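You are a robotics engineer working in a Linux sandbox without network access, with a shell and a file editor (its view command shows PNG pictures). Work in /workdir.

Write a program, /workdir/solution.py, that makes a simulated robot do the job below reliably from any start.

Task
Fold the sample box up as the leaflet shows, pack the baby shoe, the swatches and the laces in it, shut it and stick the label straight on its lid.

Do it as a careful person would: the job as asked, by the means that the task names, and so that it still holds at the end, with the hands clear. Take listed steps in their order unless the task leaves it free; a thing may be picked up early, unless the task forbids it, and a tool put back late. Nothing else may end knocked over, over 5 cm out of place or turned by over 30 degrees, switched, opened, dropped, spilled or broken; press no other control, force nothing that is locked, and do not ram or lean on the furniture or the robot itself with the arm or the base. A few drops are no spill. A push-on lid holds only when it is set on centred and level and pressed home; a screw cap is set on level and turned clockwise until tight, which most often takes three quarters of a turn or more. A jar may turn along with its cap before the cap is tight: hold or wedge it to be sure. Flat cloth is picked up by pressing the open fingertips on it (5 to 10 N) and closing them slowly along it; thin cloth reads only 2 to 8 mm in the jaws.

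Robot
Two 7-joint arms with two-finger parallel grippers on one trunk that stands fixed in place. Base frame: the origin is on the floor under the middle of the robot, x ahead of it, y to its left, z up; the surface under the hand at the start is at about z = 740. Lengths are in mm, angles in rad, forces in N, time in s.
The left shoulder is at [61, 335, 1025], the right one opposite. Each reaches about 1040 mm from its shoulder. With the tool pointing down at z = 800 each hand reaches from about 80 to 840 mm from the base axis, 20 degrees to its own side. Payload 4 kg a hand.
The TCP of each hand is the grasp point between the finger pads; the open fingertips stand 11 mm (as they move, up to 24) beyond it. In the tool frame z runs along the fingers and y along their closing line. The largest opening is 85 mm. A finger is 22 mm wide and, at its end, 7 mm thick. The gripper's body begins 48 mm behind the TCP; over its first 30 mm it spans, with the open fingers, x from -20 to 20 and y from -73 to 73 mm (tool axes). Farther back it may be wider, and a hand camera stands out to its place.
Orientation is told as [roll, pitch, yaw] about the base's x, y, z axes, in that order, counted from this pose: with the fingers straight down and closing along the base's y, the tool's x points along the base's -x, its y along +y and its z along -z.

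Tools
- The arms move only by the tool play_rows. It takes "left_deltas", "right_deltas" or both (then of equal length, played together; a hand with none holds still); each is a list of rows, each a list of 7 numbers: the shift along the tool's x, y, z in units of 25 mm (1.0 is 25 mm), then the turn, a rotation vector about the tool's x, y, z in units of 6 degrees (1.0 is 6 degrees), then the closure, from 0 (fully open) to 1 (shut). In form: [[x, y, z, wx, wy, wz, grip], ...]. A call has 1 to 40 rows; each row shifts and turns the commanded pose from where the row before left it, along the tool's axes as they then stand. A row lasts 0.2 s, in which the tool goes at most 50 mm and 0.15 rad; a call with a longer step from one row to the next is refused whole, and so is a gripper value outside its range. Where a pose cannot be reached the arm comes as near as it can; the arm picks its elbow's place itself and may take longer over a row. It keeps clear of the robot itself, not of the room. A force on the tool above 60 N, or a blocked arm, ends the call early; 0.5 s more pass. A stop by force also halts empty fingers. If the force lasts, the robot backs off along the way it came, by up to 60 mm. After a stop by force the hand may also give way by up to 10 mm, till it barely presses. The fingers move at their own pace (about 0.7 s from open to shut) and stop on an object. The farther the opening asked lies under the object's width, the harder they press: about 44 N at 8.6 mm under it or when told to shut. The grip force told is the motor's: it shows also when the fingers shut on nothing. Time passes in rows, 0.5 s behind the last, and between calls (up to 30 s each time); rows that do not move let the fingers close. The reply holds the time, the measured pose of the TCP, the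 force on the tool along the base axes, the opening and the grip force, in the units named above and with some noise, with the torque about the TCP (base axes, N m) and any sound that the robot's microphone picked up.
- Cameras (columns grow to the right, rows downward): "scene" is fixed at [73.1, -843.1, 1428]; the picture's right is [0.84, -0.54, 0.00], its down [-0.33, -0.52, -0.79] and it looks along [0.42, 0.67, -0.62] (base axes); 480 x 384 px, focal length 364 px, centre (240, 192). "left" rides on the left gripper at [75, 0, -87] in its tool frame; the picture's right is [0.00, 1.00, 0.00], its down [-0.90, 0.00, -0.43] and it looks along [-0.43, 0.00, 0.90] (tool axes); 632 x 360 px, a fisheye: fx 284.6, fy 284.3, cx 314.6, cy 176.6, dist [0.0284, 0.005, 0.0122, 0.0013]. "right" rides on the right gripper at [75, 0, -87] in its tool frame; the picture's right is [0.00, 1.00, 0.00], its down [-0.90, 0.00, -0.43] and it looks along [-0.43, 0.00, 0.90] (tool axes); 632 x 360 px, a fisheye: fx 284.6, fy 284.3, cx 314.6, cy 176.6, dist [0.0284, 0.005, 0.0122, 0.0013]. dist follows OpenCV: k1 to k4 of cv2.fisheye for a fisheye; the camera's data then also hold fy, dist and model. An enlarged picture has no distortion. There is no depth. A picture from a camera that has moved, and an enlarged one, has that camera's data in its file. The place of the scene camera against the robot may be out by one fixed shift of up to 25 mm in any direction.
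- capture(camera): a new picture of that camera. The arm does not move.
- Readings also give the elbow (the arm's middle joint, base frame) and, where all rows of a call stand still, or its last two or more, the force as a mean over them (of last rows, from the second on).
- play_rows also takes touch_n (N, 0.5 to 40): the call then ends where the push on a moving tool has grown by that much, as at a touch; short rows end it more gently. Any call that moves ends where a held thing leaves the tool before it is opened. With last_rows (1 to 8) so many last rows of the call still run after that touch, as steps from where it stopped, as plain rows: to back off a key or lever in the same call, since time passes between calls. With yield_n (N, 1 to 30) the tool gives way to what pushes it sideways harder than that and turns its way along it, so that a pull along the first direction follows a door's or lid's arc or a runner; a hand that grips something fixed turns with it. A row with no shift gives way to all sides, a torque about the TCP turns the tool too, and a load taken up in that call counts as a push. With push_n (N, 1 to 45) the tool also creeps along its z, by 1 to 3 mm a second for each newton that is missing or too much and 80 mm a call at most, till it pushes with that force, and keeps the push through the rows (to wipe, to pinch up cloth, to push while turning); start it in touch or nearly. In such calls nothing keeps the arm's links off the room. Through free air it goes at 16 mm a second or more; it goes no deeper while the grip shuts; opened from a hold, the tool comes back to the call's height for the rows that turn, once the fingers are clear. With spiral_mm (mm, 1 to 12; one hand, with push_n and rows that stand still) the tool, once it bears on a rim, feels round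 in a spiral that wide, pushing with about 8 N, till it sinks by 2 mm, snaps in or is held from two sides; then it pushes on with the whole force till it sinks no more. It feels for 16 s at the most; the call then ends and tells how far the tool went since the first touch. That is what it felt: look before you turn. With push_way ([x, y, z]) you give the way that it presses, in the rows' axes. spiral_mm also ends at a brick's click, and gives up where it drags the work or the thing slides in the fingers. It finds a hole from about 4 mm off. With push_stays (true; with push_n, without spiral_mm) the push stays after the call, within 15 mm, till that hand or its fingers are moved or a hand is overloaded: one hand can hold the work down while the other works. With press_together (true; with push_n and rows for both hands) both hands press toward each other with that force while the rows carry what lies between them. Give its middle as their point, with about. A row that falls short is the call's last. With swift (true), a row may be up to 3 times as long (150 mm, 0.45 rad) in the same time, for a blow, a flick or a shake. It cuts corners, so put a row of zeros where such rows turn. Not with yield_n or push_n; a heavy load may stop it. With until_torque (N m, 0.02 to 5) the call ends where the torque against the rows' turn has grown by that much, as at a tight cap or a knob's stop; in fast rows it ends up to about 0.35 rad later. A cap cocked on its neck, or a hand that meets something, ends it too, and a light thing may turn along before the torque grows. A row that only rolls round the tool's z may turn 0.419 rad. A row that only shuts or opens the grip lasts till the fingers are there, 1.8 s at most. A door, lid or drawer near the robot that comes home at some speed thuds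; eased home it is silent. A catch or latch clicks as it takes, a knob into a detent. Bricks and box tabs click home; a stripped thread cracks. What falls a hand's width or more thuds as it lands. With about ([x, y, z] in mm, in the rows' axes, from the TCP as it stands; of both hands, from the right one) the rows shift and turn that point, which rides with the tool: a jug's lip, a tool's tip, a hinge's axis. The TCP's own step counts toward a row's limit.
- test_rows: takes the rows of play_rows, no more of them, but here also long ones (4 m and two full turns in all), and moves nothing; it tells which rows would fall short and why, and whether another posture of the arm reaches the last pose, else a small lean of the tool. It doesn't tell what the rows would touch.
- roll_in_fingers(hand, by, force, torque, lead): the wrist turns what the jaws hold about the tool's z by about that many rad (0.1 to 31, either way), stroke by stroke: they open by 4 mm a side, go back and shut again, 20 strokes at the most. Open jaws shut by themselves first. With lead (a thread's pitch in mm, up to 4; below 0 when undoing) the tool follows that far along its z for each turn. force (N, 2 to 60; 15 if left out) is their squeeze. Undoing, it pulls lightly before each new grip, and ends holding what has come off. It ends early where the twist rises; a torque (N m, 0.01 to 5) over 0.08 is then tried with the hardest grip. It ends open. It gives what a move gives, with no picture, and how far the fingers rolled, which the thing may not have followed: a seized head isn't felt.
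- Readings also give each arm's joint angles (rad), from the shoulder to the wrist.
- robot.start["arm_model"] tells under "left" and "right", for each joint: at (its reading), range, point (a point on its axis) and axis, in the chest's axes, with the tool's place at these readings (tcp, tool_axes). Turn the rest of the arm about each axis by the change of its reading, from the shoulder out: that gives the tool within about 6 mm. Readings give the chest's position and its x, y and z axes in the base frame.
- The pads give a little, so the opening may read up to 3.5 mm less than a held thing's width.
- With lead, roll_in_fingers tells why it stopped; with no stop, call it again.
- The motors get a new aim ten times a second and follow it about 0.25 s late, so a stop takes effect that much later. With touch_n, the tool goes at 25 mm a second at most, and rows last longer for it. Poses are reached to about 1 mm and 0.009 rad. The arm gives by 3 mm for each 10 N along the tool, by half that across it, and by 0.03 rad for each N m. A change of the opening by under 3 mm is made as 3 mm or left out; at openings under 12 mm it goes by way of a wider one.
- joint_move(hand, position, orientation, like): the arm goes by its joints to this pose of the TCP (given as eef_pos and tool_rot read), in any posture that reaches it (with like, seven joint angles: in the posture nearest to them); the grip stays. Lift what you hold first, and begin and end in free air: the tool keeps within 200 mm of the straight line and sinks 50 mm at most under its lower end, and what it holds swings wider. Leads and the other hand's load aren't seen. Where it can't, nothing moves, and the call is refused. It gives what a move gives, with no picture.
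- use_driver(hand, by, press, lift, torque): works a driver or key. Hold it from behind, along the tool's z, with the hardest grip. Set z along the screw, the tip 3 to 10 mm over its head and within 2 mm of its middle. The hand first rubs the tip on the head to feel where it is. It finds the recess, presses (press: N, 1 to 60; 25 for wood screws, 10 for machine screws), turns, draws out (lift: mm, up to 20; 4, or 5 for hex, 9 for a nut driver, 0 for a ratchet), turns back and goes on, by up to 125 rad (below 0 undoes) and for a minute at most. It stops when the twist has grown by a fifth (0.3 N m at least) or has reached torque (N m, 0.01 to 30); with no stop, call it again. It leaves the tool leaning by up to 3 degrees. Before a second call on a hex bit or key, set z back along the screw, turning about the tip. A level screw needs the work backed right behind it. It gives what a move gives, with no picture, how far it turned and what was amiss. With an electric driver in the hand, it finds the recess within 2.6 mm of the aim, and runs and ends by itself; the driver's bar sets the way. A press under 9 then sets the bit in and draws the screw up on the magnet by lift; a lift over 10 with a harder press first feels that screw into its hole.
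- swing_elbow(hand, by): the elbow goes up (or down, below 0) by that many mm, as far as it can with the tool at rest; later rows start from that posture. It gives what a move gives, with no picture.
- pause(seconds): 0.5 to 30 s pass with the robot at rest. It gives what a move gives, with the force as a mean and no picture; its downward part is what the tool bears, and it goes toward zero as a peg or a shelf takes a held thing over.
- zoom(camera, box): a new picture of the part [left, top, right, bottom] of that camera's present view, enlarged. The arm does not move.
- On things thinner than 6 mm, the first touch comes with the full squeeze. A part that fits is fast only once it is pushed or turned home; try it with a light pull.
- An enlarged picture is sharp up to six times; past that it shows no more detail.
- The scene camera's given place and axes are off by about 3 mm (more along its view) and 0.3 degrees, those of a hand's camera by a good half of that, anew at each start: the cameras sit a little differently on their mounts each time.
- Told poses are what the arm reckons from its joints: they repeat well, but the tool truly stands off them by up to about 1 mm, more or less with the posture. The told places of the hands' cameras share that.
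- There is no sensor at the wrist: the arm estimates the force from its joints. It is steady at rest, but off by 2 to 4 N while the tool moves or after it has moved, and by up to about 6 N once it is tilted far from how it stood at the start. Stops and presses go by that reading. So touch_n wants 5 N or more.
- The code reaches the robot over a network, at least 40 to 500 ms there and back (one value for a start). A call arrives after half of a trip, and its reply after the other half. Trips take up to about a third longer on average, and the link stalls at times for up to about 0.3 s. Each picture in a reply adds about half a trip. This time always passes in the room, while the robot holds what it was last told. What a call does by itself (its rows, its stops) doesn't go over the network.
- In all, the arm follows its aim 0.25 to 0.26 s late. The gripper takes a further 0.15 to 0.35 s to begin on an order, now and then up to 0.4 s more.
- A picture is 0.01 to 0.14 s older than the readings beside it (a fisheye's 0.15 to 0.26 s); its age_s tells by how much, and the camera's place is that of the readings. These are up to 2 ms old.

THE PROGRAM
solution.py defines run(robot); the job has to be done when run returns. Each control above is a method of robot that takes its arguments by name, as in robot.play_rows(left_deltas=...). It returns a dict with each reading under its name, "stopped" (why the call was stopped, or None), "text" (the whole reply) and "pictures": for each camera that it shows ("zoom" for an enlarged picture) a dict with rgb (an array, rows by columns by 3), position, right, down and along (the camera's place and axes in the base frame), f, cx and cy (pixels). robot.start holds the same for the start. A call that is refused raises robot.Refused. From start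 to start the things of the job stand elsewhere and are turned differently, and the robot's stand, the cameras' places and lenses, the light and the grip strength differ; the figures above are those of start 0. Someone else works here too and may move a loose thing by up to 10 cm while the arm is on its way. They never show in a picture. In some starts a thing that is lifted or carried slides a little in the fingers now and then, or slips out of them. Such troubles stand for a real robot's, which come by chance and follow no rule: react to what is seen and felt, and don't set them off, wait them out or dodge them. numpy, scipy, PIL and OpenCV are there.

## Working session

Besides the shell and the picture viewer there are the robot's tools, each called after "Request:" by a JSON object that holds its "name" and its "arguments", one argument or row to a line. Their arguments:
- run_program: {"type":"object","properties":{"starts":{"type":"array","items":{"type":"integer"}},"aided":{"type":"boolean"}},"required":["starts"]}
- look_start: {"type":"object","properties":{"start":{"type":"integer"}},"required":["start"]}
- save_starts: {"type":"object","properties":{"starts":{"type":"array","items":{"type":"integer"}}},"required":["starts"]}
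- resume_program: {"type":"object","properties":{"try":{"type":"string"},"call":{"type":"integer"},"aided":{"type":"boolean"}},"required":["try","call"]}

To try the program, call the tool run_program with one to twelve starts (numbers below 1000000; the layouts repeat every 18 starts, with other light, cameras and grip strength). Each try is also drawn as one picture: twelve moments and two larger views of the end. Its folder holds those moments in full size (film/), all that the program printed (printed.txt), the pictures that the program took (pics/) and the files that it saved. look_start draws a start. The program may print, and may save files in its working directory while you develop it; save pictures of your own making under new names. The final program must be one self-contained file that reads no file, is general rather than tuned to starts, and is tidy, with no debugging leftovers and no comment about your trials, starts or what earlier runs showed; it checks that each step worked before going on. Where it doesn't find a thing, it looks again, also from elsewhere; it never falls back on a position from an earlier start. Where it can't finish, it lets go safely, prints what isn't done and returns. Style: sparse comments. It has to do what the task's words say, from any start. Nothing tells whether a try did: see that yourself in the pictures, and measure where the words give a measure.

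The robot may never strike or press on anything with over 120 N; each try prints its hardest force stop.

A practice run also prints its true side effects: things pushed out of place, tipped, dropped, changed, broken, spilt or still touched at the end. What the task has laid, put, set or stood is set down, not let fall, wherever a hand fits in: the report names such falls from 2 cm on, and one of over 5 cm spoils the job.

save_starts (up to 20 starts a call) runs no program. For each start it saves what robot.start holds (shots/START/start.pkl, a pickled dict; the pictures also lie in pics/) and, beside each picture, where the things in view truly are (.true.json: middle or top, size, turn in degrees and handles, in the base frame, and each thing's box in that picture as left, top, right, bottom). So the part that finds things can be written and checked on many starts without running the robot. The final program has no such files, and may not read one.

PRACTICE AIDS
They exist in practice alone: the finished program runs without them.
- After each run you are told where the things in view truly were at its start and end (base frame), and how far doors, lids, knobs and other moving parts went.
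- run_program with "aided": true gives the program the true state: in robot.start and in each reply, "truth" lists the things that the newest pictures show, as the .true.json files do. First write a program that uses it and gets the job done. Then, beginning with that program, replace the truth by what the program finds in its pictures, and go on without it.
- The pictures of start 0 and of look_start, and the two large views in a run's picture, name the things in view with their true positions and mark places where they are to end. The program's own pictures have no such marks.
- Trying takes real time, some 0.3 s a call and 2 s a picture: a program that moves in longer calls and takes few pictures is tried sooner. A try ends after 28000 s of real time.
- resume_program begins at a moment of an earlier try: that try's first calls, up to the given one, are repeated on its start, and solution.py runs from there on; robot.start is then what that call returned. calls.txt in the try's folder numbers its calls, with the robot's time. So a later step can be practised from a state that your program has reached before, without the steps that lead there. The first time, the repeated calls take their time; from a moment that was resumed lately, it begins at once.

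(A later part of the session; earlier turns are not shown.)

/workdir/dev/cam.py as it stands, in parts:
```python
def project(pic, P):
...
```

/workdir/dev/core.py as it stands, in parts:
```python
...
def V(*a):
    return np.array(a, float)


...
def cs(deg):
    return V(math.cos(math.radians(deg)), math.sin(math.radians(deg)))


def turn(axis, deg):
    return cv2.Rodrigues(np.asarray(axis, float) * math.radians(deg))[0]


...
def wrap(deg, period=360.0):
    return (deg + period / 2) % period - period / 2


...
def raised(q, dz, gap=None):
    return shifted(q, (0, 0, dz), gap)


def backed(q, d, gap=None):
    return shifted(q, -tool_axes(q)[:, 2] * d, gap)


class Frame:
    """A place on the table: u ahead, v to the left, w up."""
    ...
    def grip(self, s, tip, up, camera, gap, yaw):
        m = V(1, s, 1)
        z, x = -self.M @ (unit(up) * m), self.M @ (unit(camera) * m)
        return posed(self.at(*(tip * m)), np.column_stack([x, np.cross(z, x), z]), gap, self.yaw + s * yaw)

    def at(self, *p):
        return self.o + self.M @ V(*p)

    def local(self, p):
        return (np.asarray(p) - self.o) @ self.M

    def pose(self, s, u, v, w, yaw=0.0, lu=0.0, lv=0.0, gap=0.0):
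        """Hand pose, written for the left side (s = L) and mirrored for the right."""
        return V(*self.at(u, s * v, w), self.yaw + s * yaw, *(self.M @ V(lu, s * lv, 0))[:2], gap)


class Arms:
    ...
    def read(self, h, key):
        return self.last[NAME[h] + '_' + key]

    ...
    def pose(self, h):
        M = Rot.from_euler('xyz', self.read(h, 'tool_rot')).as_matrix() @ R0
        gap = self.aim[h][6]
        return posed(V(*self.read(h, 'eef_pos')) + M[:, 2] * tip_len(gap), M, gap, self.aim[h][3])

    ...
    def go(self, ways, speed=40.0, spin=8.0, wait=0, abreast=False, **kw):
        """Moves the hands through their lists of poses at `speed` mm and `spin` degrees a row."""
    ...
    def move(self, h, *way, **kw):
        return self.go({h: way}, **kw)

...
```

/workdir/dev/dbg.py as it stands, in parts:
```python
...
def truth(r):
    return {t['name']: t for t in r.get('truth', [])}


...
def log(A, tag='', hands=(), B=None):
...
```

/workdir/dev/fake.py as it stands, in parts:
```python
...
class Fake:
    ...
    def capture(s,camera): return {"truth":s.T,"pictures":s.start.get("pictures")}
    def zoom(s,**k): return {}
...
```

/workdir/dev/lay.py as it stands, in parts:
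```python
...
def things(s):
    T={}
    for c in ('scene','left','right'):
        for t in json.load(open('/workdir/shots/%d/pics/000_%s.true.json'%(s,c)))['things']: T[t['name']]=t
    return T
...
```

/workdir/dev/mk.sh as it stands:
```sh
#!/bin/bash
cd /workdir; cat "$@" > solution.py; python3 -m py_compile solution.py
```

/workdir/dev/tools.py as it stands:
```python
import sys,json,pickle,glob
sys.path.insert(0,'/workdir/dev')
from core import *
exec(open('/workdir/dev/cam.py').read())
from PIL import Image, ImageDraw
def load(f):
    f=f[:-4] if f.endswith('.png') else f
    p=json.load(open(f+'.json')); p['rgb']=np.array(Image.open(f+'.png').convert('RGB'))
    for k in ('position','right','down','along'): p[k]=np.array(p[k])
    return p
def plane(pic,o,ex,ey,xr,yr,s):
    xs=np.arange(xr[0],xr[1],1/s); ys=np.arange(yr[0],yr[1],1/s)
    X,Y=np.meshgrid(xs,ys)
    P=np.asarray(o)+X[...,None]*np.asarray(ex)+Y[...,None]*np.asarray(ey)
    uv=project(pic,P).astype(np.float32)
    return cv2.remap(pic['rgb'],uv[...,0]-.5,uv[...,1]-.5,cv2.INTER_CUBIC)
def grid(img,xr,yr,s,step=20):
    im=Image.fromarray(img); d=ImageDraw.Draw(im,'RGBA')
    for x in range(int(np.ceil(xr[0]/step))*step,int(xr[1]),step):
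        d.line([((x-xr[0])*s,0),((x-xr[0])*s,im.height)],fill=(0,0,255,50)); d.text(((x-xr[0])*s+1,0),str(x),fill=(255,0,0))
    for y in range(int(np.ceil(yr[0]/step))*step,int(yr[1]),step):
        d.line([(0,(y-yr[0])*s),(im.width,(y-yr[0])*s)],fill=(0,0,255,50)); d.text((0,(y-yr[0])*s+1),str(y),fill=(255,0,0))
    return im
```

View /workdir/tmp/a.png

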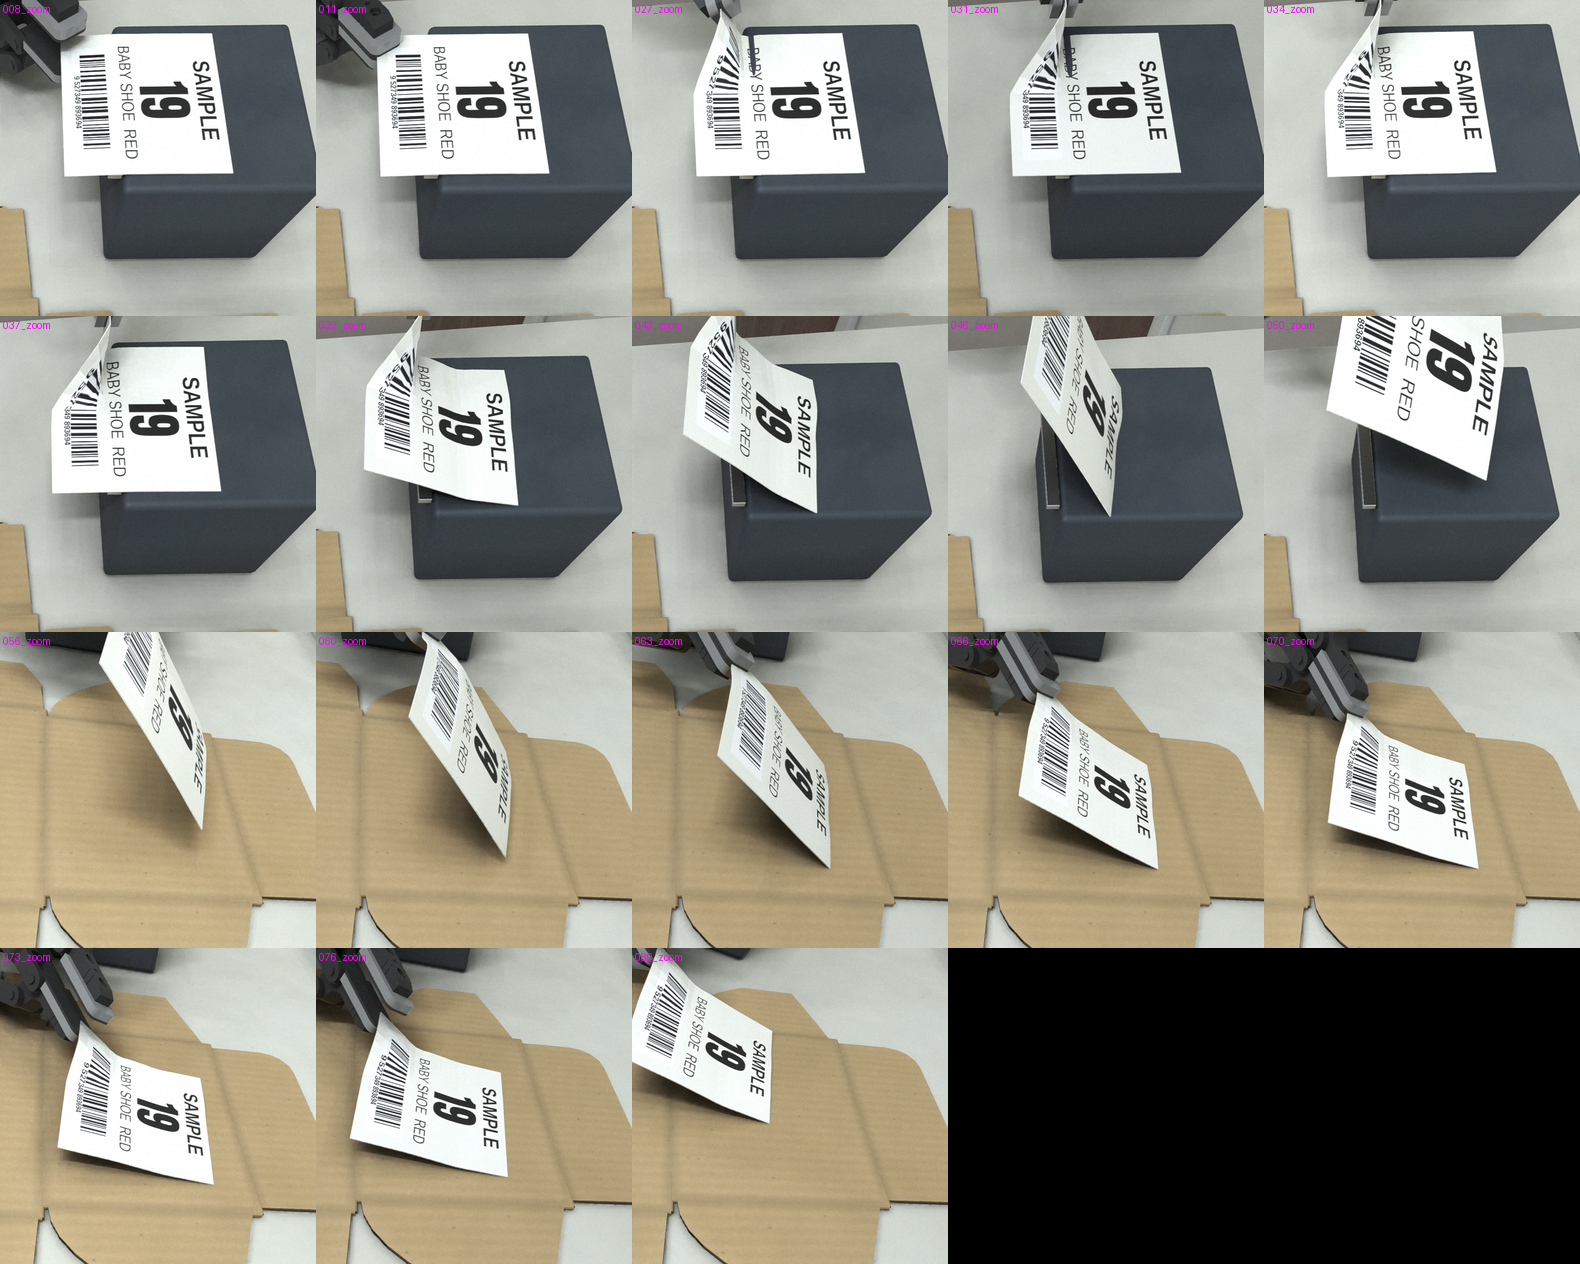

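```bash
cd /workdir; cat dev/lay.py dev/aid.py dev/kin.py; python3 - <<'EOF'
import sys; sys.path.insert(0,'dev')
from lay import things
from core import *
for n in range(18):
    T=things(n); 
    g=lambda k,a=0:'%s(%d,%d,%d)'%(k[:4],*T[k]['centre'][:2],wrap(T[k]['yaw']+a)) if k in T else k[:4]+'?'
    s='%2d '%n+' '.join([g('sample box',90),g('label',90),g('laces'),g('baby shoe',90),g('swatches',90),g('football boot',90)])
    if 'label' in T:
        G=Frame(*T['label']['centre'][:2],wrap(T['label']['yaw']+90))
        d=[]
        for psi in range(10,91,15):
            c,sn=cs(psi); w=G.at(-40-333*c,38+333*sn,75); w2=G.at(-23,38+333*sn,100+333*c)
            d.append('%d/%d'%(np.linalg.norm(w-(60,332,1025)),np.linalg.norm(w2-(60,332,1025))))
        s+=' | '+' '.join(d)
    print(s)
print(sorted({k for n in range(18) for k in things(n) if not k.startswith('sample box')}))
EOF
```

```text
from tools import *
HALF=[(-131.5,0),(-131.5,90),(-129,90),(-126,124),(-112,149),(-66,149),(-65.5,161),(-61,161),(-59.5,234),(59.5,234),(61,161),(65.5,161),(66,149),(112,149),(126,124),(129,90),(137,84),(155,120),(188,141),(231,141),(249,83),(256,78),(300,78),(318,55),(318,0)]
OUT=HALF+[(u,-v) for u,v in HALF[::-1]]
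def things(s):
    T={}
    for c in ('scene','left','right'):
        for t in json.load(open('/workdir/shots/%d/pics/000_%s.true.json'%(s,c)))['things']: T[t['name']]=t
    return T
if __name__=='__main__':
  ims=[]
  for s in range(18):
    pic=load('/workdir/shots/%d/pics/000_scene'%s)
    sc=0.3
    img=plane(pic,(0,0,740),(0,-1,0),(-1,0,0),(-600,650),(-1000,-100),sc)
    im=Image.fromarray(img); d=ImageDraw.Draw(im)
    px=lambda x,y:((600-y)*sc,(1000-x)*sc)
    T=things(s)
    for n,t in T.items():
        if n=='sample box':
            F=Frame(*t['centre'][:2],wrap(t['yaw']+90))
            d.polygon([px(*F.at(u,v,0)[:2]) for u,v in OUT],outline=(255,0,255))
            d.text((2,2),'%d: %d,%d,%d'%(s,*t['centre'][:2],F.yaw),fill=(255,0,255))
        elif 'size' in t and 'centre' in t and not n.startswith('sample'):
            F=Frame(*t['centre'][:2],t['yaw']); a,b=t['size'][0]/2,t['size'][1]/2
            d.polygon([px(*F.at(u,v,0)[:2]) for u,v in ((a,b),(a,-b),(-a,-b),(-a,b))],outline=(0,200,0))
    for x in range(200,1000,200): d.line([px(x,600),px(x,560)],fill=(0,0,255))
    ims.append(im)
  w,h=ims[0].size
  W=Image.new('RGB',(w*4,h*5))
  for k,i in enumerate(ims): W.paste(i,(w*(k%4),h*(k//4)))
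  W.save('/workdir/tmp/a.png')


EDGE = {514: 283, 467: 275, 400: 245, 384: 215, 404: 215, 510: 380, 490: 370, 369: 220, 387: 243, 373: 210, 495: 365, 408: 250,
        532: 283, 376: 215, 499: 305, 439: 305, 431: 283}


def true_landing(A, B):
    T = {}
    for cam in ('left', 'right', 'scene'):
        T.update(truth(A.robot.capture(camera=cam)))
    g = np.linspace(-0.5, 0.5, 9)
    P = np.array([Frame(*t['centre'][:2], t['yaw']).at(t['size'][0] * i, t['size'][1] * j, 0)[:2] for n, t in T.items()
                  if 'size' in t and 'centre' in t and not n.startswith('sample') for i in g for j in g])
    edge = EDGE.get(int(B.o[0]), B.o[0] - 150)
    dist = lambda q, c, h: np.linalg.norm(np.maximum(abs(q - c) - h, 0), axis=-1).min()
    best = (-1e9,)
    for yaw in range(-20, 21, 5):
        for x in range(max(int(edge) + 85, 400), 481, 10):
            for y in range(-100, 121, 10):
                F = Frame(x, y, yaw)
                q = (P - F.o[:2]) @ F.M[:2, :2]
                d = min(dist(q, V(0, 0), V(66, 237)), dist(q, V(0, 255), V(30, 20)), dist(q, V(0, -255), V(30, 20)))
                best = max(best, (min(d, 30) - 0.6 * abs(yaw) - abs(y) / 30 - abs(x - 440) / 30, x, y, yaw, d))
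    print('landing', np.round(best).tolist())
    return Frame(*best[1:4])
import pickle,sys
sys.path.insert(0,'/workdir/dev')
from core import *
S0=pickle.load(open('/workdir/shots/0/start.pkl','rb'))
class Kin:
    def __init__(s,h,st=S0):
        m=st['arm_model'][h]; s.at=V(*m['at']); s.ax=np.array([unit(a) for a in m['axis']]); s.pt=np.array(m['point'])+V(*st['chest position'])
        s.tcp=V(*m['tcp'])+V(*st['chest position']); s.R=np.array(m['tool_axes']).T; s.lim=np.array(m['range'])
    def fk(s,q):
        R=np.eye(3); t=np.zeros(3); ax=[];pt=[]
        for i in range(7):
            a=R@s.ax[i]; p=R@s.pt[i]+t; ax.append(a); pt.append(p)
            Q=cv2.Rodrigues(a*(q[i]-s.at[i]))[0]
            R=Q@R; t=Q@(t-p)+p
        return R@s.tcp+t,R@s.R,np.array(ax),np.array(pt)
    def ik(s,p,R,q,pref=None,n=60):
        q=q.copy()
        for _ in range(n):
            P,Q,ax,pt=s.fk(q)
            e=np.r_[(p-P)/300,rotvec(R@Q.T)]
            J=np.r_[np.cross(ax,P-pt).T/300,ax.T]
            Ji=J.T@np.linalg.inv(J@J.T+1e-4*np.eye(6))
            dq=Ji@e
            if pref is not None:
                up=np.r_[np.cross(ax[:3],pt[3]-pt[:3])[:,2]/420,0,0,0,0]
                m=0.35; g=np.maximum(0,s.lim[:,0]+m-q)-np.maximum(0,q-s.lim[:,1]+m)
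                dq+=(np.eye(7)-np.linalg.pinv(J,1e-3)@J)@(up*0.02+g*0.2)*(1 if _<n-4 else 0)
            dq*=min(1,0.3/max(1e-9,abs(dq).max()))
            q=np.clip(q+dq,s.lim[:,0],s.lim[:,1])
            if abs(dq).max()<1e-4: break
        return q,np.linalg.norm(e[:3])*300,np.degrees(np.linalg.norm(e[3:]))
 0 samp(514,-91,5) labe(548,233,-30) lace(342,80,142) baby(385,-427,-42) swat(559,-394,-104) foot(483,-558,-180) | 345/535 417/573 493/612 567/649 636/682 696/710
 1 samp(467,71,-2) labe(607,314,-5) lace(346,261,169) baby(435,-240,100) swat(554,-245,82) foot? | 302/556 359/575 432/598 509/624 585/651 657/676
 2 samp(400,37,16) labe(536,310,28) lace(315,320,-136) baby(383,-278,-51) swat(564,-266,16) foot? | 259/437 229/409 239/393 284/392 348/407 420/436
 3 samp(384,-5,4) labe(555,222,23) lace(423,364,156) baby(252,-309,-111) swat(540,-271,-155) foot? | 292/460 250/422 244/398 278/390 337/400 409/426
 4 samp(404,-1,32) labe(502,319,19) lace(352,358,72) baby(358,-312,47) swat(500,-305,15) foot? | 223/420 223/408 259/408 318/420 386/442 456/471
 5 samp(510,13,-19) labe(546,346,16) lace(457,311,53) baby(478,-330,-172) swat(622,-310,36) foot(583,-458,-180) | 235/470 253/466 303/472 371/486 444/508 517/535
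 6 samp(490,-49,21) labe(738,260,-5) lace(569,400,6) baby(459,-343,166) swat(716,-307,-116) foot? | 386/679 432/689 500/704 579/723 661/743 739/765
 7 samp(369,-43,15) labe(565,297,-33) lace(376,272,129) baby(396,-361,-31) swat(576,-399,87) foot? | 407/559 484/608 559/654 631/696 695/732 749/761
 8 samp(387,-6,-4) labe(545,301,16) lace(342,334,126) baby(378,-318,19) swat(501,-303,76) foot(483,-458,-180) | 238/462 240/450 279/449 342/458 414/478 487/505
 9 samp(373,96,-6) labe(454,423,-5) lace(298,326,101) baby(266,-158,-104) swat(583,-207,-13) foot? | 305/447 371/486 440/527 507/566 569/601 623/632
10 samp(495,68,-26) labe(657,386,-25) lace(463,332,-10) baby(697,-179,-169) swat(521,-162,-168) foot? | 473/650 552/699 632/745 707/787 775/821 834/848
11 samp(408,-93,11) labe(417,296,21) lace(287,176,-23) baby(317,-336,-20) swat(517,-373,-66) foot? | 225/336 211/319 230/318 272/332 328/359 388/395
12 samp(532,60,9) labe(623,323,-4) lace(340,398,-23) baby(625,-255,79) swat(333,-173,-107) foot? | 312/571 369/590 441/612 519/638 596/664 668/689
13 samp(376,-65,-4) labe(482,255,-33) lace(290,190,91) baby(333,-393,152) swat(458,-433,-161) foot? | 336/477 406/520 477/563 545/604 607/640 661/670
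14 samp(499,31,3) labe(535,404,10) lace(415,345,-164) baby(430,-272,-178) swat(657,-300,96) foot? | 252/486 302/500 369/521 442/546 515/573 584/601
15 samp(467,13,10) labe(586,327,4) lace(466,316,51) baby(415,-290,-17) swat(553,-280,-125) foot? | 267/524 310/532 375/548 450/569 526/593 599/619
16 samp(439,88,-9) labe(643,293,-7) lace(503,417,-94) baby(424,-257,147) swat(594,-205,33) foot? | 327/592 383/610 456/632 534/657 612/682 685/707
17 samp(431,-32,-14) labe(589,220,-16) lace(359,310,-166) baby(469,-397,19) swat(608,-370,-156) foot(483,-508,-180) | 302/552 360/572 433/596 510/623 586/650 657/676
['baby shoe', 'football boot', 'label', 'label feeder', 'laces', 'leaflet', 'swatches']
```

```bash
cd /workdir; for r in runs/028* runs/029* runs/030*; do echo == $r; cut -c1-150 $r/printed.txt | head -30; done | head -120; sed -n '/^def run/,$p' runs/029*/solution.py | head -50
```

```text
== runs/028_start12
at t6 l[-39.8 -12.0 74.4] d[-0 -0 0] f[-3 -6 -0] w18 r[-59.9 -200.4 140.1] d[-0 0 -0] f[1 -0 1] w85 box532,60,741,9/0
    {'centre': [623.0, 323.0, 815.0], 'size': [100.0, 92.0, 0.0], 'yaw': -94.0, 'tilt': 0, 'foot_top_z': [814.0, 816.0]}
pinched t8 l[-39.9 -12.0 75.2] d[-0 0 -1] f[-3 -6 2]
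peel 12 t10 l[-38.9 -11.6 82.2] d[1 -0 4] f[-4 -7 -8] r[-59.8 -200.3 140.0] d[-0 0 0] f[1 -1 1] w85
    {'centre': [623.0, 323.0, 820.0], 'size': [100.0, 92.0, 0.0], 'yaw': -94.0, 'tilt': 0, 'foot_top_z': [815.0, 825.0]}
peel 30 t12 l[-30.6 -11.6 102.9] d[-1 -0 2] f[2 -6 -16] r[-59.6 -200.3 139.9] d[-0 0 0] f[1 -0 0] w85
    {'centre': [629.0, 323.0, 834.0], 'size': [100.0, 92.0, 0.0], 'yaw': -93.0, 'tilt': 8, 'foot_top_z': [821.0, 847.0]}
peel 55 t14 l[-21.7 -11.5 126.7] d[-0 -0 3] f[-1 -4 -15] r[-59.5 -200.3 139.9] d[-0 0 0] f[1 -0 0] w85
    {'centre': [634.0, 322.0, 850.0], 'size': [100.0, 92.0, 0.0], 'yaw': -93.0, 'tilt': 22, 'foot_top_z': [828.0, 872.0]}
peel 80 t16 l[-16.4 -12.6 149.9] d[1 1 5] f[-3 -5 -22] r[-59.5 -200.2 139.8] d[-0 0 0] f[1 -0 0] w85
    {'centre': [635.0, 321.0, 862.0], 'size': [100.0, 92.0, 0.0], 'yaw': -94.0, 'tilt': 47, 'foot_top_z': [828.0, 895.0]}
peel 120 t19 l[-15.6 -12.6 194.9] d[1 1 -0] f[-3 -4 -23] w2 r[-59.5 -200.2 139.8] d[-0 0 0] f[1 -0 0] w85
    {'centre': [635.0, 321.0, 905.0], 'size': [100.0, 92.0, 0.0], 'yaw': -94.0, 'tilt': 49, 'foot_top_z': [870.0, 940.0]}
level t23 l[-15.1 -13.1 194.3] d[0 1 0] f[-3 -6 -22] w7 r[-59.5 -200.2 139.8] d[-0 0 0] f[1 0 0] w85
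    {'centre': [631.0, 314.0, 896.0], 'size': [100.0, 92.0, 0.0], 'yaw': -113.0, 'tilt': 53, 'foot_top_z': [854.0, 938.0]}
over t24 l[-73.1 208.1 199.2] d[0 0 0] f[-5 -6 -0] r[-151.0 38.2 145.8] d[0 0 0] f[1 -0 0] w85 STOP: |stopped in row 1 (left hand): the held thing lef
    {'centre': [676.0, 283.0, 836.0], 'size': [100.0, 92.0, 0.0], 'yaw': -112.0, 'tilt': 90, 'foot_top_z': [790.0, 882.0]}
down 58 t33 l[-40.9 112.7 135.4] d[0 0 0] f[-3 -4 -0] r[-150.7 38.3 146.2] d[-0 -0 -0] f[2 1 0] w85 box532,59,742,9/0 STOP: |stops so far: 1, the hard
    {'centre': [680.0, 274.0, 836.0], 'size': [100.0, 92.0, 0.0], 'yaw': -102.0, 'tilt': 90, 'foot_top_z': [790.0, 882.0]}
down 44 t36 l[-37.2 101.5 135.2] d[0 0 0] f[-4 -5 0] r[-151.5 38.5 146.0] d[0 -0 -0] f[2 1 0] w85 box532,56,742,9/0 STOP: |stops so far: 2, the hardes
    {'centre': [679.0, 273.0, 836.0], 'size': [100.0, 92.0, 0.0], 'yaw': -100.0, 'tilt': 90, 'foot_top_z': [790.0, 882.0]}
down 28 t39 l[-34.6 80.5 125.2] d[0 0 0] f[-3 -5 1] r[-151.4 38.6 145.9] d[0 -0 -0] f[2 -1 2] w85 box532,54,741,9/0 STOP: |stops so far: 3, the hardes
    {'centre': [677.0, 273.0, 836.0], 'size': [100.0, 92.0, 0.0], 'yaw': -98.0, 'tilt': 90, 'foot_top_z': [790.0, 882.0]}
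open t41 l[-30.9 76.4 123.9] d[0 0 0] f[-4 -4 0] w2 r[-151.9 38.5 145.9] d[1 -0 -0] f[1 -0 -0] w85 box532,53,741,9/0 STOP: |stops so far: 4, the harde
    {'centre': [676.0, 273.0, 836.0], 'size': [100.0, 92.0, 0.0], 'yaw': -97.0, 'tilt': 90, 'foot_top_z': [790.0, 882.0]}
back t44 l[-38.2 87.7 125.5] d[1 1 5] f[-4 -4 2] w12 r[-151.8 38.6 145.9] d[1 -0 -0] f[1 -0 -0] w85
    {'centre': [676.0, 273.0, 836.0], 'size': [100.0, 92.0, 0.0], 'yaw': -97.0, 'tilt': 90, 'foot_top_z': [790.0, 882.0]}
away t47 l[-58.5 127.2 148.3] d[1 0 5] f[-4 -5 0] w12 r[-151.8 38.6 145.9] d[1 -0 -0] f[1 -0 -0] w85
    {'centre': [676.0, 273.0, 836.0], 'size': [100.0, 92.0, 0.0], 'yaw': -97.0, 'tilt': 90, 'foot_top_z': [790.0, 882.0]}
== runs/029_start12
at t6 l[-39.8 -12.0 74.4] d[-0 -0 0] f[-3 -6 -0] w18 r[-59.9 -200.4 140.1] d[-0 0 -0] f[1 -0 1] w85 box532,60,741,9/0
    {'centre': [623.0, 323.0, 815.0], 'size': [100.0, 92.0, 0.0], 'yaw': -94.0, 'tilt': 0, 'foot_top_z': [814.0, 816.0]}
pinched t8 l[-39.9 -12.0 75.2] d[-0 0 -1] f[-4 -5 2]
pull 3 [623.0, 323.0, 815.0] [660.0, 321.0, 777.0] t10 l[-39.9 -12.0 75.3] d[-3 -0 -0] f[6 -8 1]
pull 6 [623.0, 323.0, 815.0] [660.0, 321.0, 778.0] t11 l[-40.3 -12.0 75.3] d[-6 -0 -0] f[13 -8 2]
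pull 9 [620.0, 323.0, 816.0] [658.0, 321.0, 780.0] t12 l[-43.3 -11.8 75.2] d[-6 -0 -0] f[13 -10 2]
 t12 l[-43.3 -11.8 75.2] d[-6 -0 -0] f[13 -10 2] r[-59.7 -200.4 139.9] d[-0 0 0] f[1 -0 1] w85
    {'centre': [620.0, 323.0, 815.0], 'size': [100.0, 92.0, 0.0], 'yaw': -94.0, 'tilt': 2, 'foot_top_z': [813.0, 818.0]}
pull 12 [617.0, 324.0, 816.0] [656.0, 321.0, 781.0] t14 l[-46.3 -11.6 75.0] d[-6 -0 -0] f[12 -9 2]
pull 16 [612.0, 324.0, 816.0] [654.0, 321.0, 784.0] t15 l[-50.7 -11.5 74.5] d[-5 -1 1] f[11 -8 1]
pull 20 [608.0, 325.0, 815.0] [645.0, 322.0, 777.0] t17 l[-54.8 -10.9 75.6] d[-5 -1 -1] f[9 -7 1]
 t17 l[-54.8 -10.9 75.6] d[-5 -1 -1] f[9 -7 1] r[-59.7 -200.4 139.9] d[-0 0 0] f[1 -1 1] w85
    {'centre': [608.0, 325.0, 815.0], 'size': [100.0, 92.0, 0.0], 'yaw': -94.0, 'tilt': 0, 'foot_top_z': [814.0, 816.0]}
pull 26 [603.0, 325.0, 815.0] [640.0, 322.0, 777.0] t19 l[-60.3 -10.2 75.1] d[-6 -2 -0] f[10 -6 0]
peel 20 17 t22 l[-38.9 -10.6 83.3] d[-0 -1 -3] f[-3 -2 4] r[-39.9 -201.0 140.1] d[-0 0 -0] f[1 -0 1] w85
    {'centre': [603.0, 325.0, 820.0], 'size': [100.0, 92.0, 0.0], 'yaw': -94.0, 'tilt': 0, 'foot_top_z': [814.0, 826.0]}
peel 45 17 t25 l[-33.9 -10.8 92.1] d[-1 -1 -5] f[-1 -3 10] r[-40.0 -201.0 140.2] d[0 0 -0] f[0 -0 0] w85
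    {'centre': [603.0, 325.0, 826.0], 'size': [100.0, 92.0, 0.0], 'yaw': -94.0, 'tilt': 0, 'foot_top_z': [814.0, 837.0]}
peel 70 17 t27 l[-24.3 -11.1 95.6] d[-5 -1 -5] f[5 -4 8] r[-39.7 -201.1 140.1] d[-0 0 -0] f[0 -0 1] w85
    {'centre': [603.0, 325.0, 829.0], 'size': [100.0, 92.0, 0.0], 'yaw': -94.0, 'tilt': 0, 'foot_top_z': [814.0, 844.0]}
peel 90 17 t30 l[-16.7 -11.4 94.4] d[-6 -1 -2] f[9 -2 2] r[-39.4 -201.0 139.7] d[-1 0 0] f[0 -0 0] w85
    {'centre': [603.0, 325.0, 830.0], 'size': [100.0, 92.0, 0.0], 'yaw': -94.0, 'tilt': 0, 'foot_top_z': [814.0, 846.0]}
peel 100 22 t32 l[-15.0 -11.1 95.1] d[-4 -1 2] f[7 -2 -3] r[-39.3 -200.8 139.9] d[-1 0 0] f[2 -0 0] w85
    {'centre': [601.0, 325.0, 830.0], 'size': [100.0, 92.0, 0.0], 'yaw': -94.0, 'tilt': 0, 'foot_top_z': [814.0, 846.0]}
peel 110 28 t34 l[-13.9 -11.8 99.1] d[1 -0 2] f[-4 -2 -10] r[-39.5 -200.8 140.0] d[-0 0 0] f[2 -0 0] w85
    {'centre': [601.0, 325.0, 830.0], 'size': [100.0, 92.0, 0.0], 'yaw': -94.0, 'tilt': 0, 'foot_top_z': [814.0, 846.0]}
peel 115 36 t36 l[-11.0 -12.4 105.5] d[3 0 2] f[-10 -2 -6] r[-39.7 -200.9 140.1] d[-0 0 -0] f[2 -0 0] w85
    {'centre': [601.0, 325.0, 830.0], 'size': [100.0, 92.0, 0.0], 'yaw': -94.0, 'tilt': 0, 'foot_top_z': [814.0, 846.0]}
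peel 120 50 t40 l[2.9 -12.2 119.2] d[0 0 0] f[-1 -3 0] r[-39.6 -200.9 140.0] d[-0 0 0] f[2 -0 0] w85 STOP: |stopped in row 7 (left hand): the held thi
    {'centre': [601.0, 325.0, 815.0], 'size': [100.0, 92.0, 0.0], 'yaw': -94.0, 'tilt': 0, 'foot_top_z': [814.0, 816.0]}
== runs/030_start1
at [0, 0, 75] [37, 0, 37] t6 l[-39.9 37.8 75.0] d[-0 0 0] f[-0 1 -0] w18 box467,71,741,-2/0
pinch [0, 0, 75] [37, 0, 37] t10 l[-39.7 37.6 75.5] d[-0 0 -0] f[-1 1 1]
(0, 0, 3) [0, 0, 77] [37, 0, 37] t12 l[-39.5 37.5 78.6] d[-0 1 -0] f[0 -2 -0]
(0, 0, 6) [0, 0, 78] [37, 0, 37] t13 l[-39.7 37.2 80.7] d[-0 1 0] f[-0 -1 -2]
(0, 0, 0) [0, 0, 75] [37, 0, 37] t14 l[-39.7 37.4 75.2] d[-0 1 -0] f[-0 -1 1]
(0, 4, 0) [0, 0, 75] [37, 0, 37] t16 l[-39.7 37.4 75.2] d[-0 5 -0] f[1 -5 1]
(0, 8, 0) [0, 0, 75] [37, 0, 37] t17 l[-39.7 37.6 75.3] d[-0 8 -0] f[2 -10 2]
(0, 0, 0) [0, 0, 75] [37, 0, 37] t19 l[-39.8 37.5 75.3] d[-0 0 -0] f[-1 -1 0]
(0, -6, 0) [0, 0, 75] [37, 0, 37] t20 l[-39.8 37.3 75.3] d[-0 -5 -0] f[-2 5 0]
(-6, 0, 0) [-1, 0, 75] [36, 0, 37] t22 l[-40.3 37.4 75.2] d[-6 1 -0] f[13 -3 1]
(0, 0, 0) [-1, 0, 75] [36, 0, 37] t23 l[-40.2 37.5 75.3] d[0 1 -0] f[-4 -0 0]
(2, 0, 8, 30) [-1, 0, 83] [36, 0, 37] t25 l[-37.3 37.6 86.4] d[-1 0 -3] f[-2 -0 4]
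(8, 0, 15, 60) [-1, 0, 88] [36, 0, 37] t28 l[-29.4 37.8 95.3] d[-3 0 -5] f[1 1 7]
(17, 0, 17, 90) [-1, -1, 91] [36, 0, 37] t30 l[-17.7 38.1 96.4] d[-5 -0 -4] f[7 -0 3]
(17, 0, 22, 90) [-1, -1, 91] [36, 0, 37] t32 l[-18.1 37.6 98.0] d[-5 0 -1] f[6 0 -1]
(17, 0, 27, 90) [-7, -3, 91] [36, 0, 37] t34 l[-22.3 36.5 100.7] d[-1 1 1] f[1 -2 -5]
== runs/030_start12
at [0, 0, 75] [37, 1, 37] t6 l[-40.4 -12.0 75.0] d[0 -0 0] f[-2 -6 -0] w18 box532,60,741,9/0
pinch [0, 0, 75] [37, 1, 37] t10 l[-40.3 -12.2 75.2] d[0 0 -0] f[-3 -5 1]
back [0, 0, 75] [37, 1, 37] t15 r[-28.9 -45.2 44.8] d[-0 0 0] f[1 1 1]
pull 4 [0, 0, 75] [37, 1, 37] t17 l[-40.3 -12.3 75.3] d[-4 0 -0] f[6 -8 1]
pull 8 [-2, 0, 75] [36, 1, 39] t18 l[-42.3 -12.3 75.2] d[-6 0 -0] f[14 -9 1]
pull 12 [-6, 1, 75] [31, 1, 37] t20 l[-46.4 -11.1 75.2] d[-6 -1 -0] f[11 -8 1]
pull 16 [-8, 1, 75] [29, 2, 37] t21 l[-48.7 -11.0 75.2] d[-7 -1 -0] f[14 -9 1]
pull 20 [-11, 1, 75] [27, 2, 40] t23 l[-51.7 -11.0 75.2] d[-8 -1 -0] f[17 -9 1]
pull 24 [-15, 1, 76] [25, 2, 41] t24 l[-54.7 -11.0 74.9] d[-9 -1 0] f[18 -10 1]
pull 30 [-20, 2, 76] [22, 3, 45] t26 l[-60.6 -10.9 74.3] d[-9 -1 1] f[19 -10 -0]
home [-3, 1, 75] [34, 1, 37] t29 l[-43.1 -11.2 75.2] d[3 -1 -0] f[-13 -6 -0]
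== runs/030_start16
at [0, 0, 75] [36, 0, 37] t8 l[-40.4 -12.2 75.0] d[0 0 0] f[1 2 1] w18 box439,88,741,-9/0
pinch [0, 0, 75] [36, 0, 37] t13 l[-40.2 -12.4 76.2] d[0 0 -1] f[-0 1 0]
yank [-32, 0, 75] [4, -1, 37] t18 l[-72.9 -11.1 77.4] d[0 -0 0] f[6 2 -8]
== runs/030_start6
at [0, 0, 75] [37, 0, 37] t7 l[-30.7 0.1 75.5] d[-0 -0 -0] f[-1 -3 -2] w18 box490,-49,741,21/0
pinch [0, 0, 75] [37, 0, 37] t11 l[-30.5 -0.1 75.8] d[-0 0 -1] f[-1 -1 -1]
(0, 0, 2) [0, 0, 75] [37, 0, 37] t12 l[-30.7 -0.1 75.8] d[-0 0 1] f[1 -2 -4]
(0, 0, 4) [0, 0, 76] [37, 0, 37] t14 l[-30.7 -0.2 76.6] d[-0 0 3] f[0 -2 -10]
(0, 0, 6) [0, 0, 77] [37, 0, 38] t15 l[-30.3 0.1 78.1] d[-1 -0 3] f[1 -1 -14] w1
(-3, 0, 6) [-1, 0, 77] [36, 0, 37] t16 l[-31.3 -0.1 78.6] d[-3 0 3] f[6 -2 -15] w2
(-6, 0, 6) [-4, 0, 77] [33, 0, 37] t18 l[-34.3 -0.2 78.5] d[-3 0 3] f[6 -1 -15] w2
(0, 0, 0) [-3, 0, 76] [34, 0, 38] t20 l[-34.0 -0.4 76.8] d[3 0 -2] f[-10 0 -6]
(0, 0, -4) [-3, 0, 75] [33, 0, 37] t21 l[-34.4 -0.4 75.7] d[3 0 -5] f[-12 1 -1]
(0, 0, -8) [-3, 0, 75] [33, 0, 37] t22 l[-34.4 -0.6 75.2] d[3 1 -8] f[-12 0 3]
(-4, 0, -8) [-3, 0, 75] [33, 0, 37] t24 l[-34.3 -0.6 75.2] d[-1 1 -8] f[-3 -1 2]
(0, 0, -14) [-3, 0, 75] [33, 0, 37] t25 l[-34.2 -0.6 74.8] d[3 1 -14] f[-14 1 10]
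(0, 0, 0) [-3, 0, 75] [34, 0, 38] t28 l[-33.9 -1.0 76.5] d[3 1 -1] f[-10 -1 -5]
(0, 6, 0) [-3, 1, 75] [34, 1, 37] t29 l[-33.8 0.0 76.3] d[3 6 -1] f[-8 -7 -6]
(0, -6, 0) [-3, 0, 75] [34, 0, 37] t31 l[-33.5 -1.2 76.0] d[2 -5 -1] f[-10 4 -7]
(4, 0, 0) [-1, 0, 77] [35, 0, 39] t32 l[-31.2 -1.3 78.6] d[4 1 -3] f[-13 -3 -3]
(0, 0, 0) [-3, 0, 75] [34, 0, 37] t34 l[-33.2 -1.5 76.2] d[2 2 -1] f[-8 -4 -6]
def run(robot):
    A = Arms(robot)
    T = {}
    for cam in ('left', 'right', 'scene'):
        T.update(truth(robot.capture(camera=cam)))
    B = true_frame(A)
    G = Frame(*T['label']['centre'][:2], wrap(T['label']['yaw'] + 90))
    psi, u0 = 55, -40

    def lab(tag, P):
        t = shot(A, 'scene', P, 110).get('label')
        t = shot(A, 'right', P, 90).get('label') or t
        log(A, tag, [L, R], G)
        print('   ', t and {k: v for k, v in t.items() if k not in ('box', 'name')})

    first = backed(label_grip(G, psi, u0, 74.7, 0, 18), 50)
    A.go({L: [raised(first, 150), first], R: [G.pose(R, -60, 200, 140, 90, 0, 40, 85)]})
    A.move(L, label_grip(G, psi, u0, 74.7, 0, 18), speed=15)
    lab('at', G.at(0, 0, 75))
    A.move(L, label_grip(G, psi, u0, 74.7, 0), wait=3)
    log(A, 'pinched', [L], G)
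    f0 = A.force(L)
    free = False
    for d in (3, 6, 9, 12, 16, 20, 26, 34, 50, 80, 100):
        A.move(L, label_grip(G, psi, u0 - d, 75, 0), speed=3, wait=2)
        T = truth(A.last)
        log(A, 'pull %d %s %s' % (d, T.get('label', {}).get('centre'), T.get('label feeder', {}).get('centre')), [L], G)
        if d in (9, 20, 50):
            lab('', G.at(-d / 2, 0, 75))
        if 'label feeder' in T and 'label' in T and d >= 26 and np.linalg.norm(V(*T['label']['centre'][:2]) - T['label feeder']['centre'][:2]) < 42:
            break
    else:
        free = True
    if not free:
        G = Frame(*T['label']['centre'][:2], wrap(T['label']['yaw'] + 90))
        A.move(L, label_grip(G, psi, u0, 75, 0), speed=3, wait=2)
        for a, r in ((20, 17), (45, 17), (70, 17), (90, 17), (100, 22), (110, 28), (115, 36), (120, 50), (120, 70), (120, 100)):
            c, s = cs(a)
            A.move(L, label_grip(G, psi, -23 - r * c, 75 + r * s, min(a, 100)), speed=3, wait=2)
            lab('peel %d %d' % (a, r), G.at(0, 0, 75))
        return
    lab('free', G.at(-100, 0, 75))
    A.move(L, label_grip(G, psi, u0 - 100, 74.7 + 120, 0), speed=10)
    lab('level', G.at(-100, 0, 190))
    G = Frame(*B.at(194, 0, 0)[:2], B.yaw)
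    A.go({L: [label_grip(G, psi, -20, 200, 40), label_grip(G, psi, -20, 90, 40)], R: [G.pose(R, -20, 200, 200, 90, 0, 40, 85), G.pose(R, -20, 160, 90, 90, 0, 40, 85)]})
    lab('over', G.at(0, 0, 40))
    for u, w in ((-20, 58), (-27, 44), (-33, 28)):
        A.move(L, label_grip(G, psi, u, w, 40), speed=4)
        lab('down %d' % w, G.at(0, 0, 20))
```

```bash
cd /workdir; cat > dev/e14.py <<'EOF'


def shot(A, cam, P, r):
    res = A.robot.capture(camera=cam)
    pic = res['pictures'][cam]
    pic = {k: (np.array(v) if isinstance(v, list) else v) for k, v in pic.items()}
    c = project(pic, P)
    H, W = pic['rgb'].shape[:2]
    d = r / np.linalg.norm(P - pic['position']) * pic['f']
    try:
        A.robot.zoom(camera=cam, box=[float(max(0, c[0] - d)), float(max(0, c[1] - d)), float(min(W, c[0] + d)), float(min(H, c[1] + d))])
    except Exception as e:
        print(e)
    return truth(res)


def label_grip(G, psi, u, v, w, slope=0.0, gap=0.0, roll=0.0):
    M = turn((1, 0, 0), roll) @ turn((0, 1, 0), slope)
    c, s = cs(psi)
    return G.grip(L, V(u, v, w), M @ V(-c, s, 0), M @ V(-s, -c, 0), gap, 30)


def run(robot):
    A = Arms(robot)
    T = {}
    for cam in ('left', 'right', 'scene'):
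        T.update(truth(robot.capture(camera=cam)))
    G = Frame(*T['label']['centre'][:2], wrap(T['label']['yaw'] + 90))
    known = [(2, 0, 8, 30), (8, 0, 16, 60), (17, 0, 19, 90), (17, 0, 23, 90), (17, 0, 27, 90), (17, 0, 31, 90), (17, 0, 35, 90), (17, 0, 40, 90)]
    psi, u0, seq = {
        623: (55, -40, known),
        657: (25, -35, [(1, 0, 6, 25), (5, 0, 12, 45), (7, 0, 17, 45), (9, 0, 22, 45), (11, 0, 27, 45), (13, 0, 32, 45), (15, 0, 37, 45), (18, 0, 43, 45)]),
        536: (85, -40, known),
        643: (45, -39, [(0, 0, 4, 0), (0, 0, 8, 0), (1, 0, 12, 0), (2, 0, 16, 0), (3, 0, 20, 0), (4, 0, 24, 0), (5, 0, 28, 0), (7, 0, 33, 0)]),
        535: (60, -40, [(1, 0, 6, 10, 0, 10), (2, -1, 11, 15, 0, 20), (3, -2, 16, 20, 0, 30), (4, -4, 21, 25, 0, 35), (6, -6, 26, 30, 0, 40), (8, -8, 32, 30, 0, 45), (10, -12, 40, 30, 0, 45)]),
    }[int(T['label']['centre'][0])]
    P = lambda du=0, dv=0, dw=0, slope=0, gap=0, roll=0: label_grip(G, psi, u0 + du, 38 + dv, 75.2 + dw, slope, gap, roll)

    def step(tag, q, pic=True):
        A.move(L, q, speed=5, wait=2)
        T = truth(A.last)
        t, f = T.get('label'), T.get('label feeder')
        log(A, '%s %s %s' % (tag, t and (np.round(G.local(t['centre'])).astype(int).tolist(), int(wrap(t['yaw'] + 90 - G.yaw)), t['tilt']), f and np.round(G.local(f['centre'])).astype(int).tolist()), [L], G)
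        if pic:
            shot(A, 'right', G.at(0, 0, 80), 80)

    first = backed(P(gap=18), 50)
    A.go({L: [raised(first, 150), raised(first, 30)], R: [G.pose(R, -60, 200, 140, 90, 0, 40, 85)]})
    A.move(L, first, P(gap=18), speed=15)
    step('pinch', P())
    for q in seq:
        step(str(q), P(*q))
        if (A.aim[L] - A.pose(L))[2] > 4.5:
            break
EOF
dev/mk.sh dev/core.py dev/cam.py dev/dbg.py dev/e14.py; cd dev; python3 fake.py 12 10 2 16 14 2>&1 | cut -c1-400
```

```text
=== start 12
[!! left SHORT 0 lim[7] q[-85 122 -98  89  36  59 172]][!! left SHORT 0 lim[2, 7] q[-80 125 -96  89  39  54 173]][!! left SHORT 0 lim[2, 7] q[-80 125 -96  89  39  54 173]]pinch ([0, 0, 75], 0, 0) [37, 1, 37];(2, 0, 8, 30) ([0, 0, 75], 0, 0) [37, 1, 37];(8, 0, 16, 60) ([0, 0, 75], 0, 0) [37, 1, 37];(17, 0, 19, 90) ([0, 0, 75], 0, 0) [37, 1, 37];(17, 0, 23, 90) ([0, 0, 75], 0, 0) [37, 1, 37];(17, 0,
=== start 10
[!! left SHORT 0 lim[7] q[ -83  122 -102   82   38   57  172]][!! left SHORT 0 lim[2, 7] q[ -78  125 -102   81   41   53  173]][!! left SHORT 0 lim[2, 7] q[ -78  125 -102   81   41   53  173]]pinch ([0, 0, 75], 0, 0) None;(1, 0, 6, 25) ([0, 0, 75], 0, 0) None;(5, 0, 12, 45) ([0, 0, 75], 0, 0) None;(7, 0, 17, 45) ([0, 0, 75], 0, 0) None;(9, 0, 22, 45) ([0, 0, 75], 0, 0) None;(11, 0, 27, 45) ([0, 0,
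=== start 2
[!! left SHORT 1 lim[2, 7] q[-99 125 -81 110  41  44 172]][!! left SHORT 1 lim[2, 7] q[-99 125 -81 110  41  44 172]]pinch ([0, 0, 75], 0, 0) [37, 0, 37];(2, 0, 8, 30) ([0, 0, 75], 0, 0) [37, 0, 37];(8, 0, 16, 60) ([0, 0, 75], 0, 0) [37, 0, 37];(17, 0, 19, 90) ([0, 0, 75], 0, 0) [37, 0, 37];(17, 0, 23, 90) ([0, 0, 75], 0, 0) [37, 0, 37];(17, 0, 27, 90) ([0, 0, 75], 0, 0) [37, 0, 37];(17, 0, 31, 90)
=== start 16
[!! left SHORT 2 lim[2, 7] q[-81 125 -90  97  42  38 171]][!! left SHORT 2 lim[2] q[-81 125 -90  97  42  38 171]]pinch ([0, 0, 75], 0, 0) [36, 0, 37];[!! left SHORT 1 lim[2] q[-81 125 -91  97  43  38 170]](0, 0, 4, 0) ([0, 0, 75], 0, 0) [36, 0, 37];[!! left SHORT 0 lim[2] q[-81 125 -91  98  43  37 169]](0, 0, 8, 0) ([0, 0, 75], 0, 0) [36, 0, 37];[!! left SHORT 0 lim[2] q[-80 125 -91  98  43  37 16
=== start 14
[!! left SHORT 0 lim[7] q[-108  122  -91   99   35   61  172]][!! left SHORT 0 lim[2, 7] q[-104  125  -88  100   39   54  173]][!! left SHORT 0 lim[2, 7] q[-104  125  -88  100   39   54  173]]pinch ([0, 0, 75], 0, 0) [36, 0, 37];(1, 0, 6, 10, 0, 10) ([0, 0, 75], 0, 0) [36, 0, 37];(2, -1, 11, 15, 0, 20) ([0, 0, 75], 0, 0) [36, 0, 37];(3, -2, 16, 20, 0, 30) ([0, 0, 75], 0, 0) [36, 0, 37];(4, -4, 21,
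```

```bash
cd /workdir; python3 - <<'EOF'
s=open('dev/e14.py').read()
s=s.replace("    step('pinch', P())\n","    step('pinch', P())\n    print(np.degrees(A.read(L, 'joint angles')).round(), A.read(L, 'elbow'))\n")
s+="    print(np.degrees(A.read(L, 'joint angles')).round(), A.read(L, 'elbow'))\n"
open('dev/e14.py','w').write(s)
EOF
dev/mk.sh dev/core.py dev/cam.py dev/dbg.py dev/e14.py
```

```text
(no output)
```

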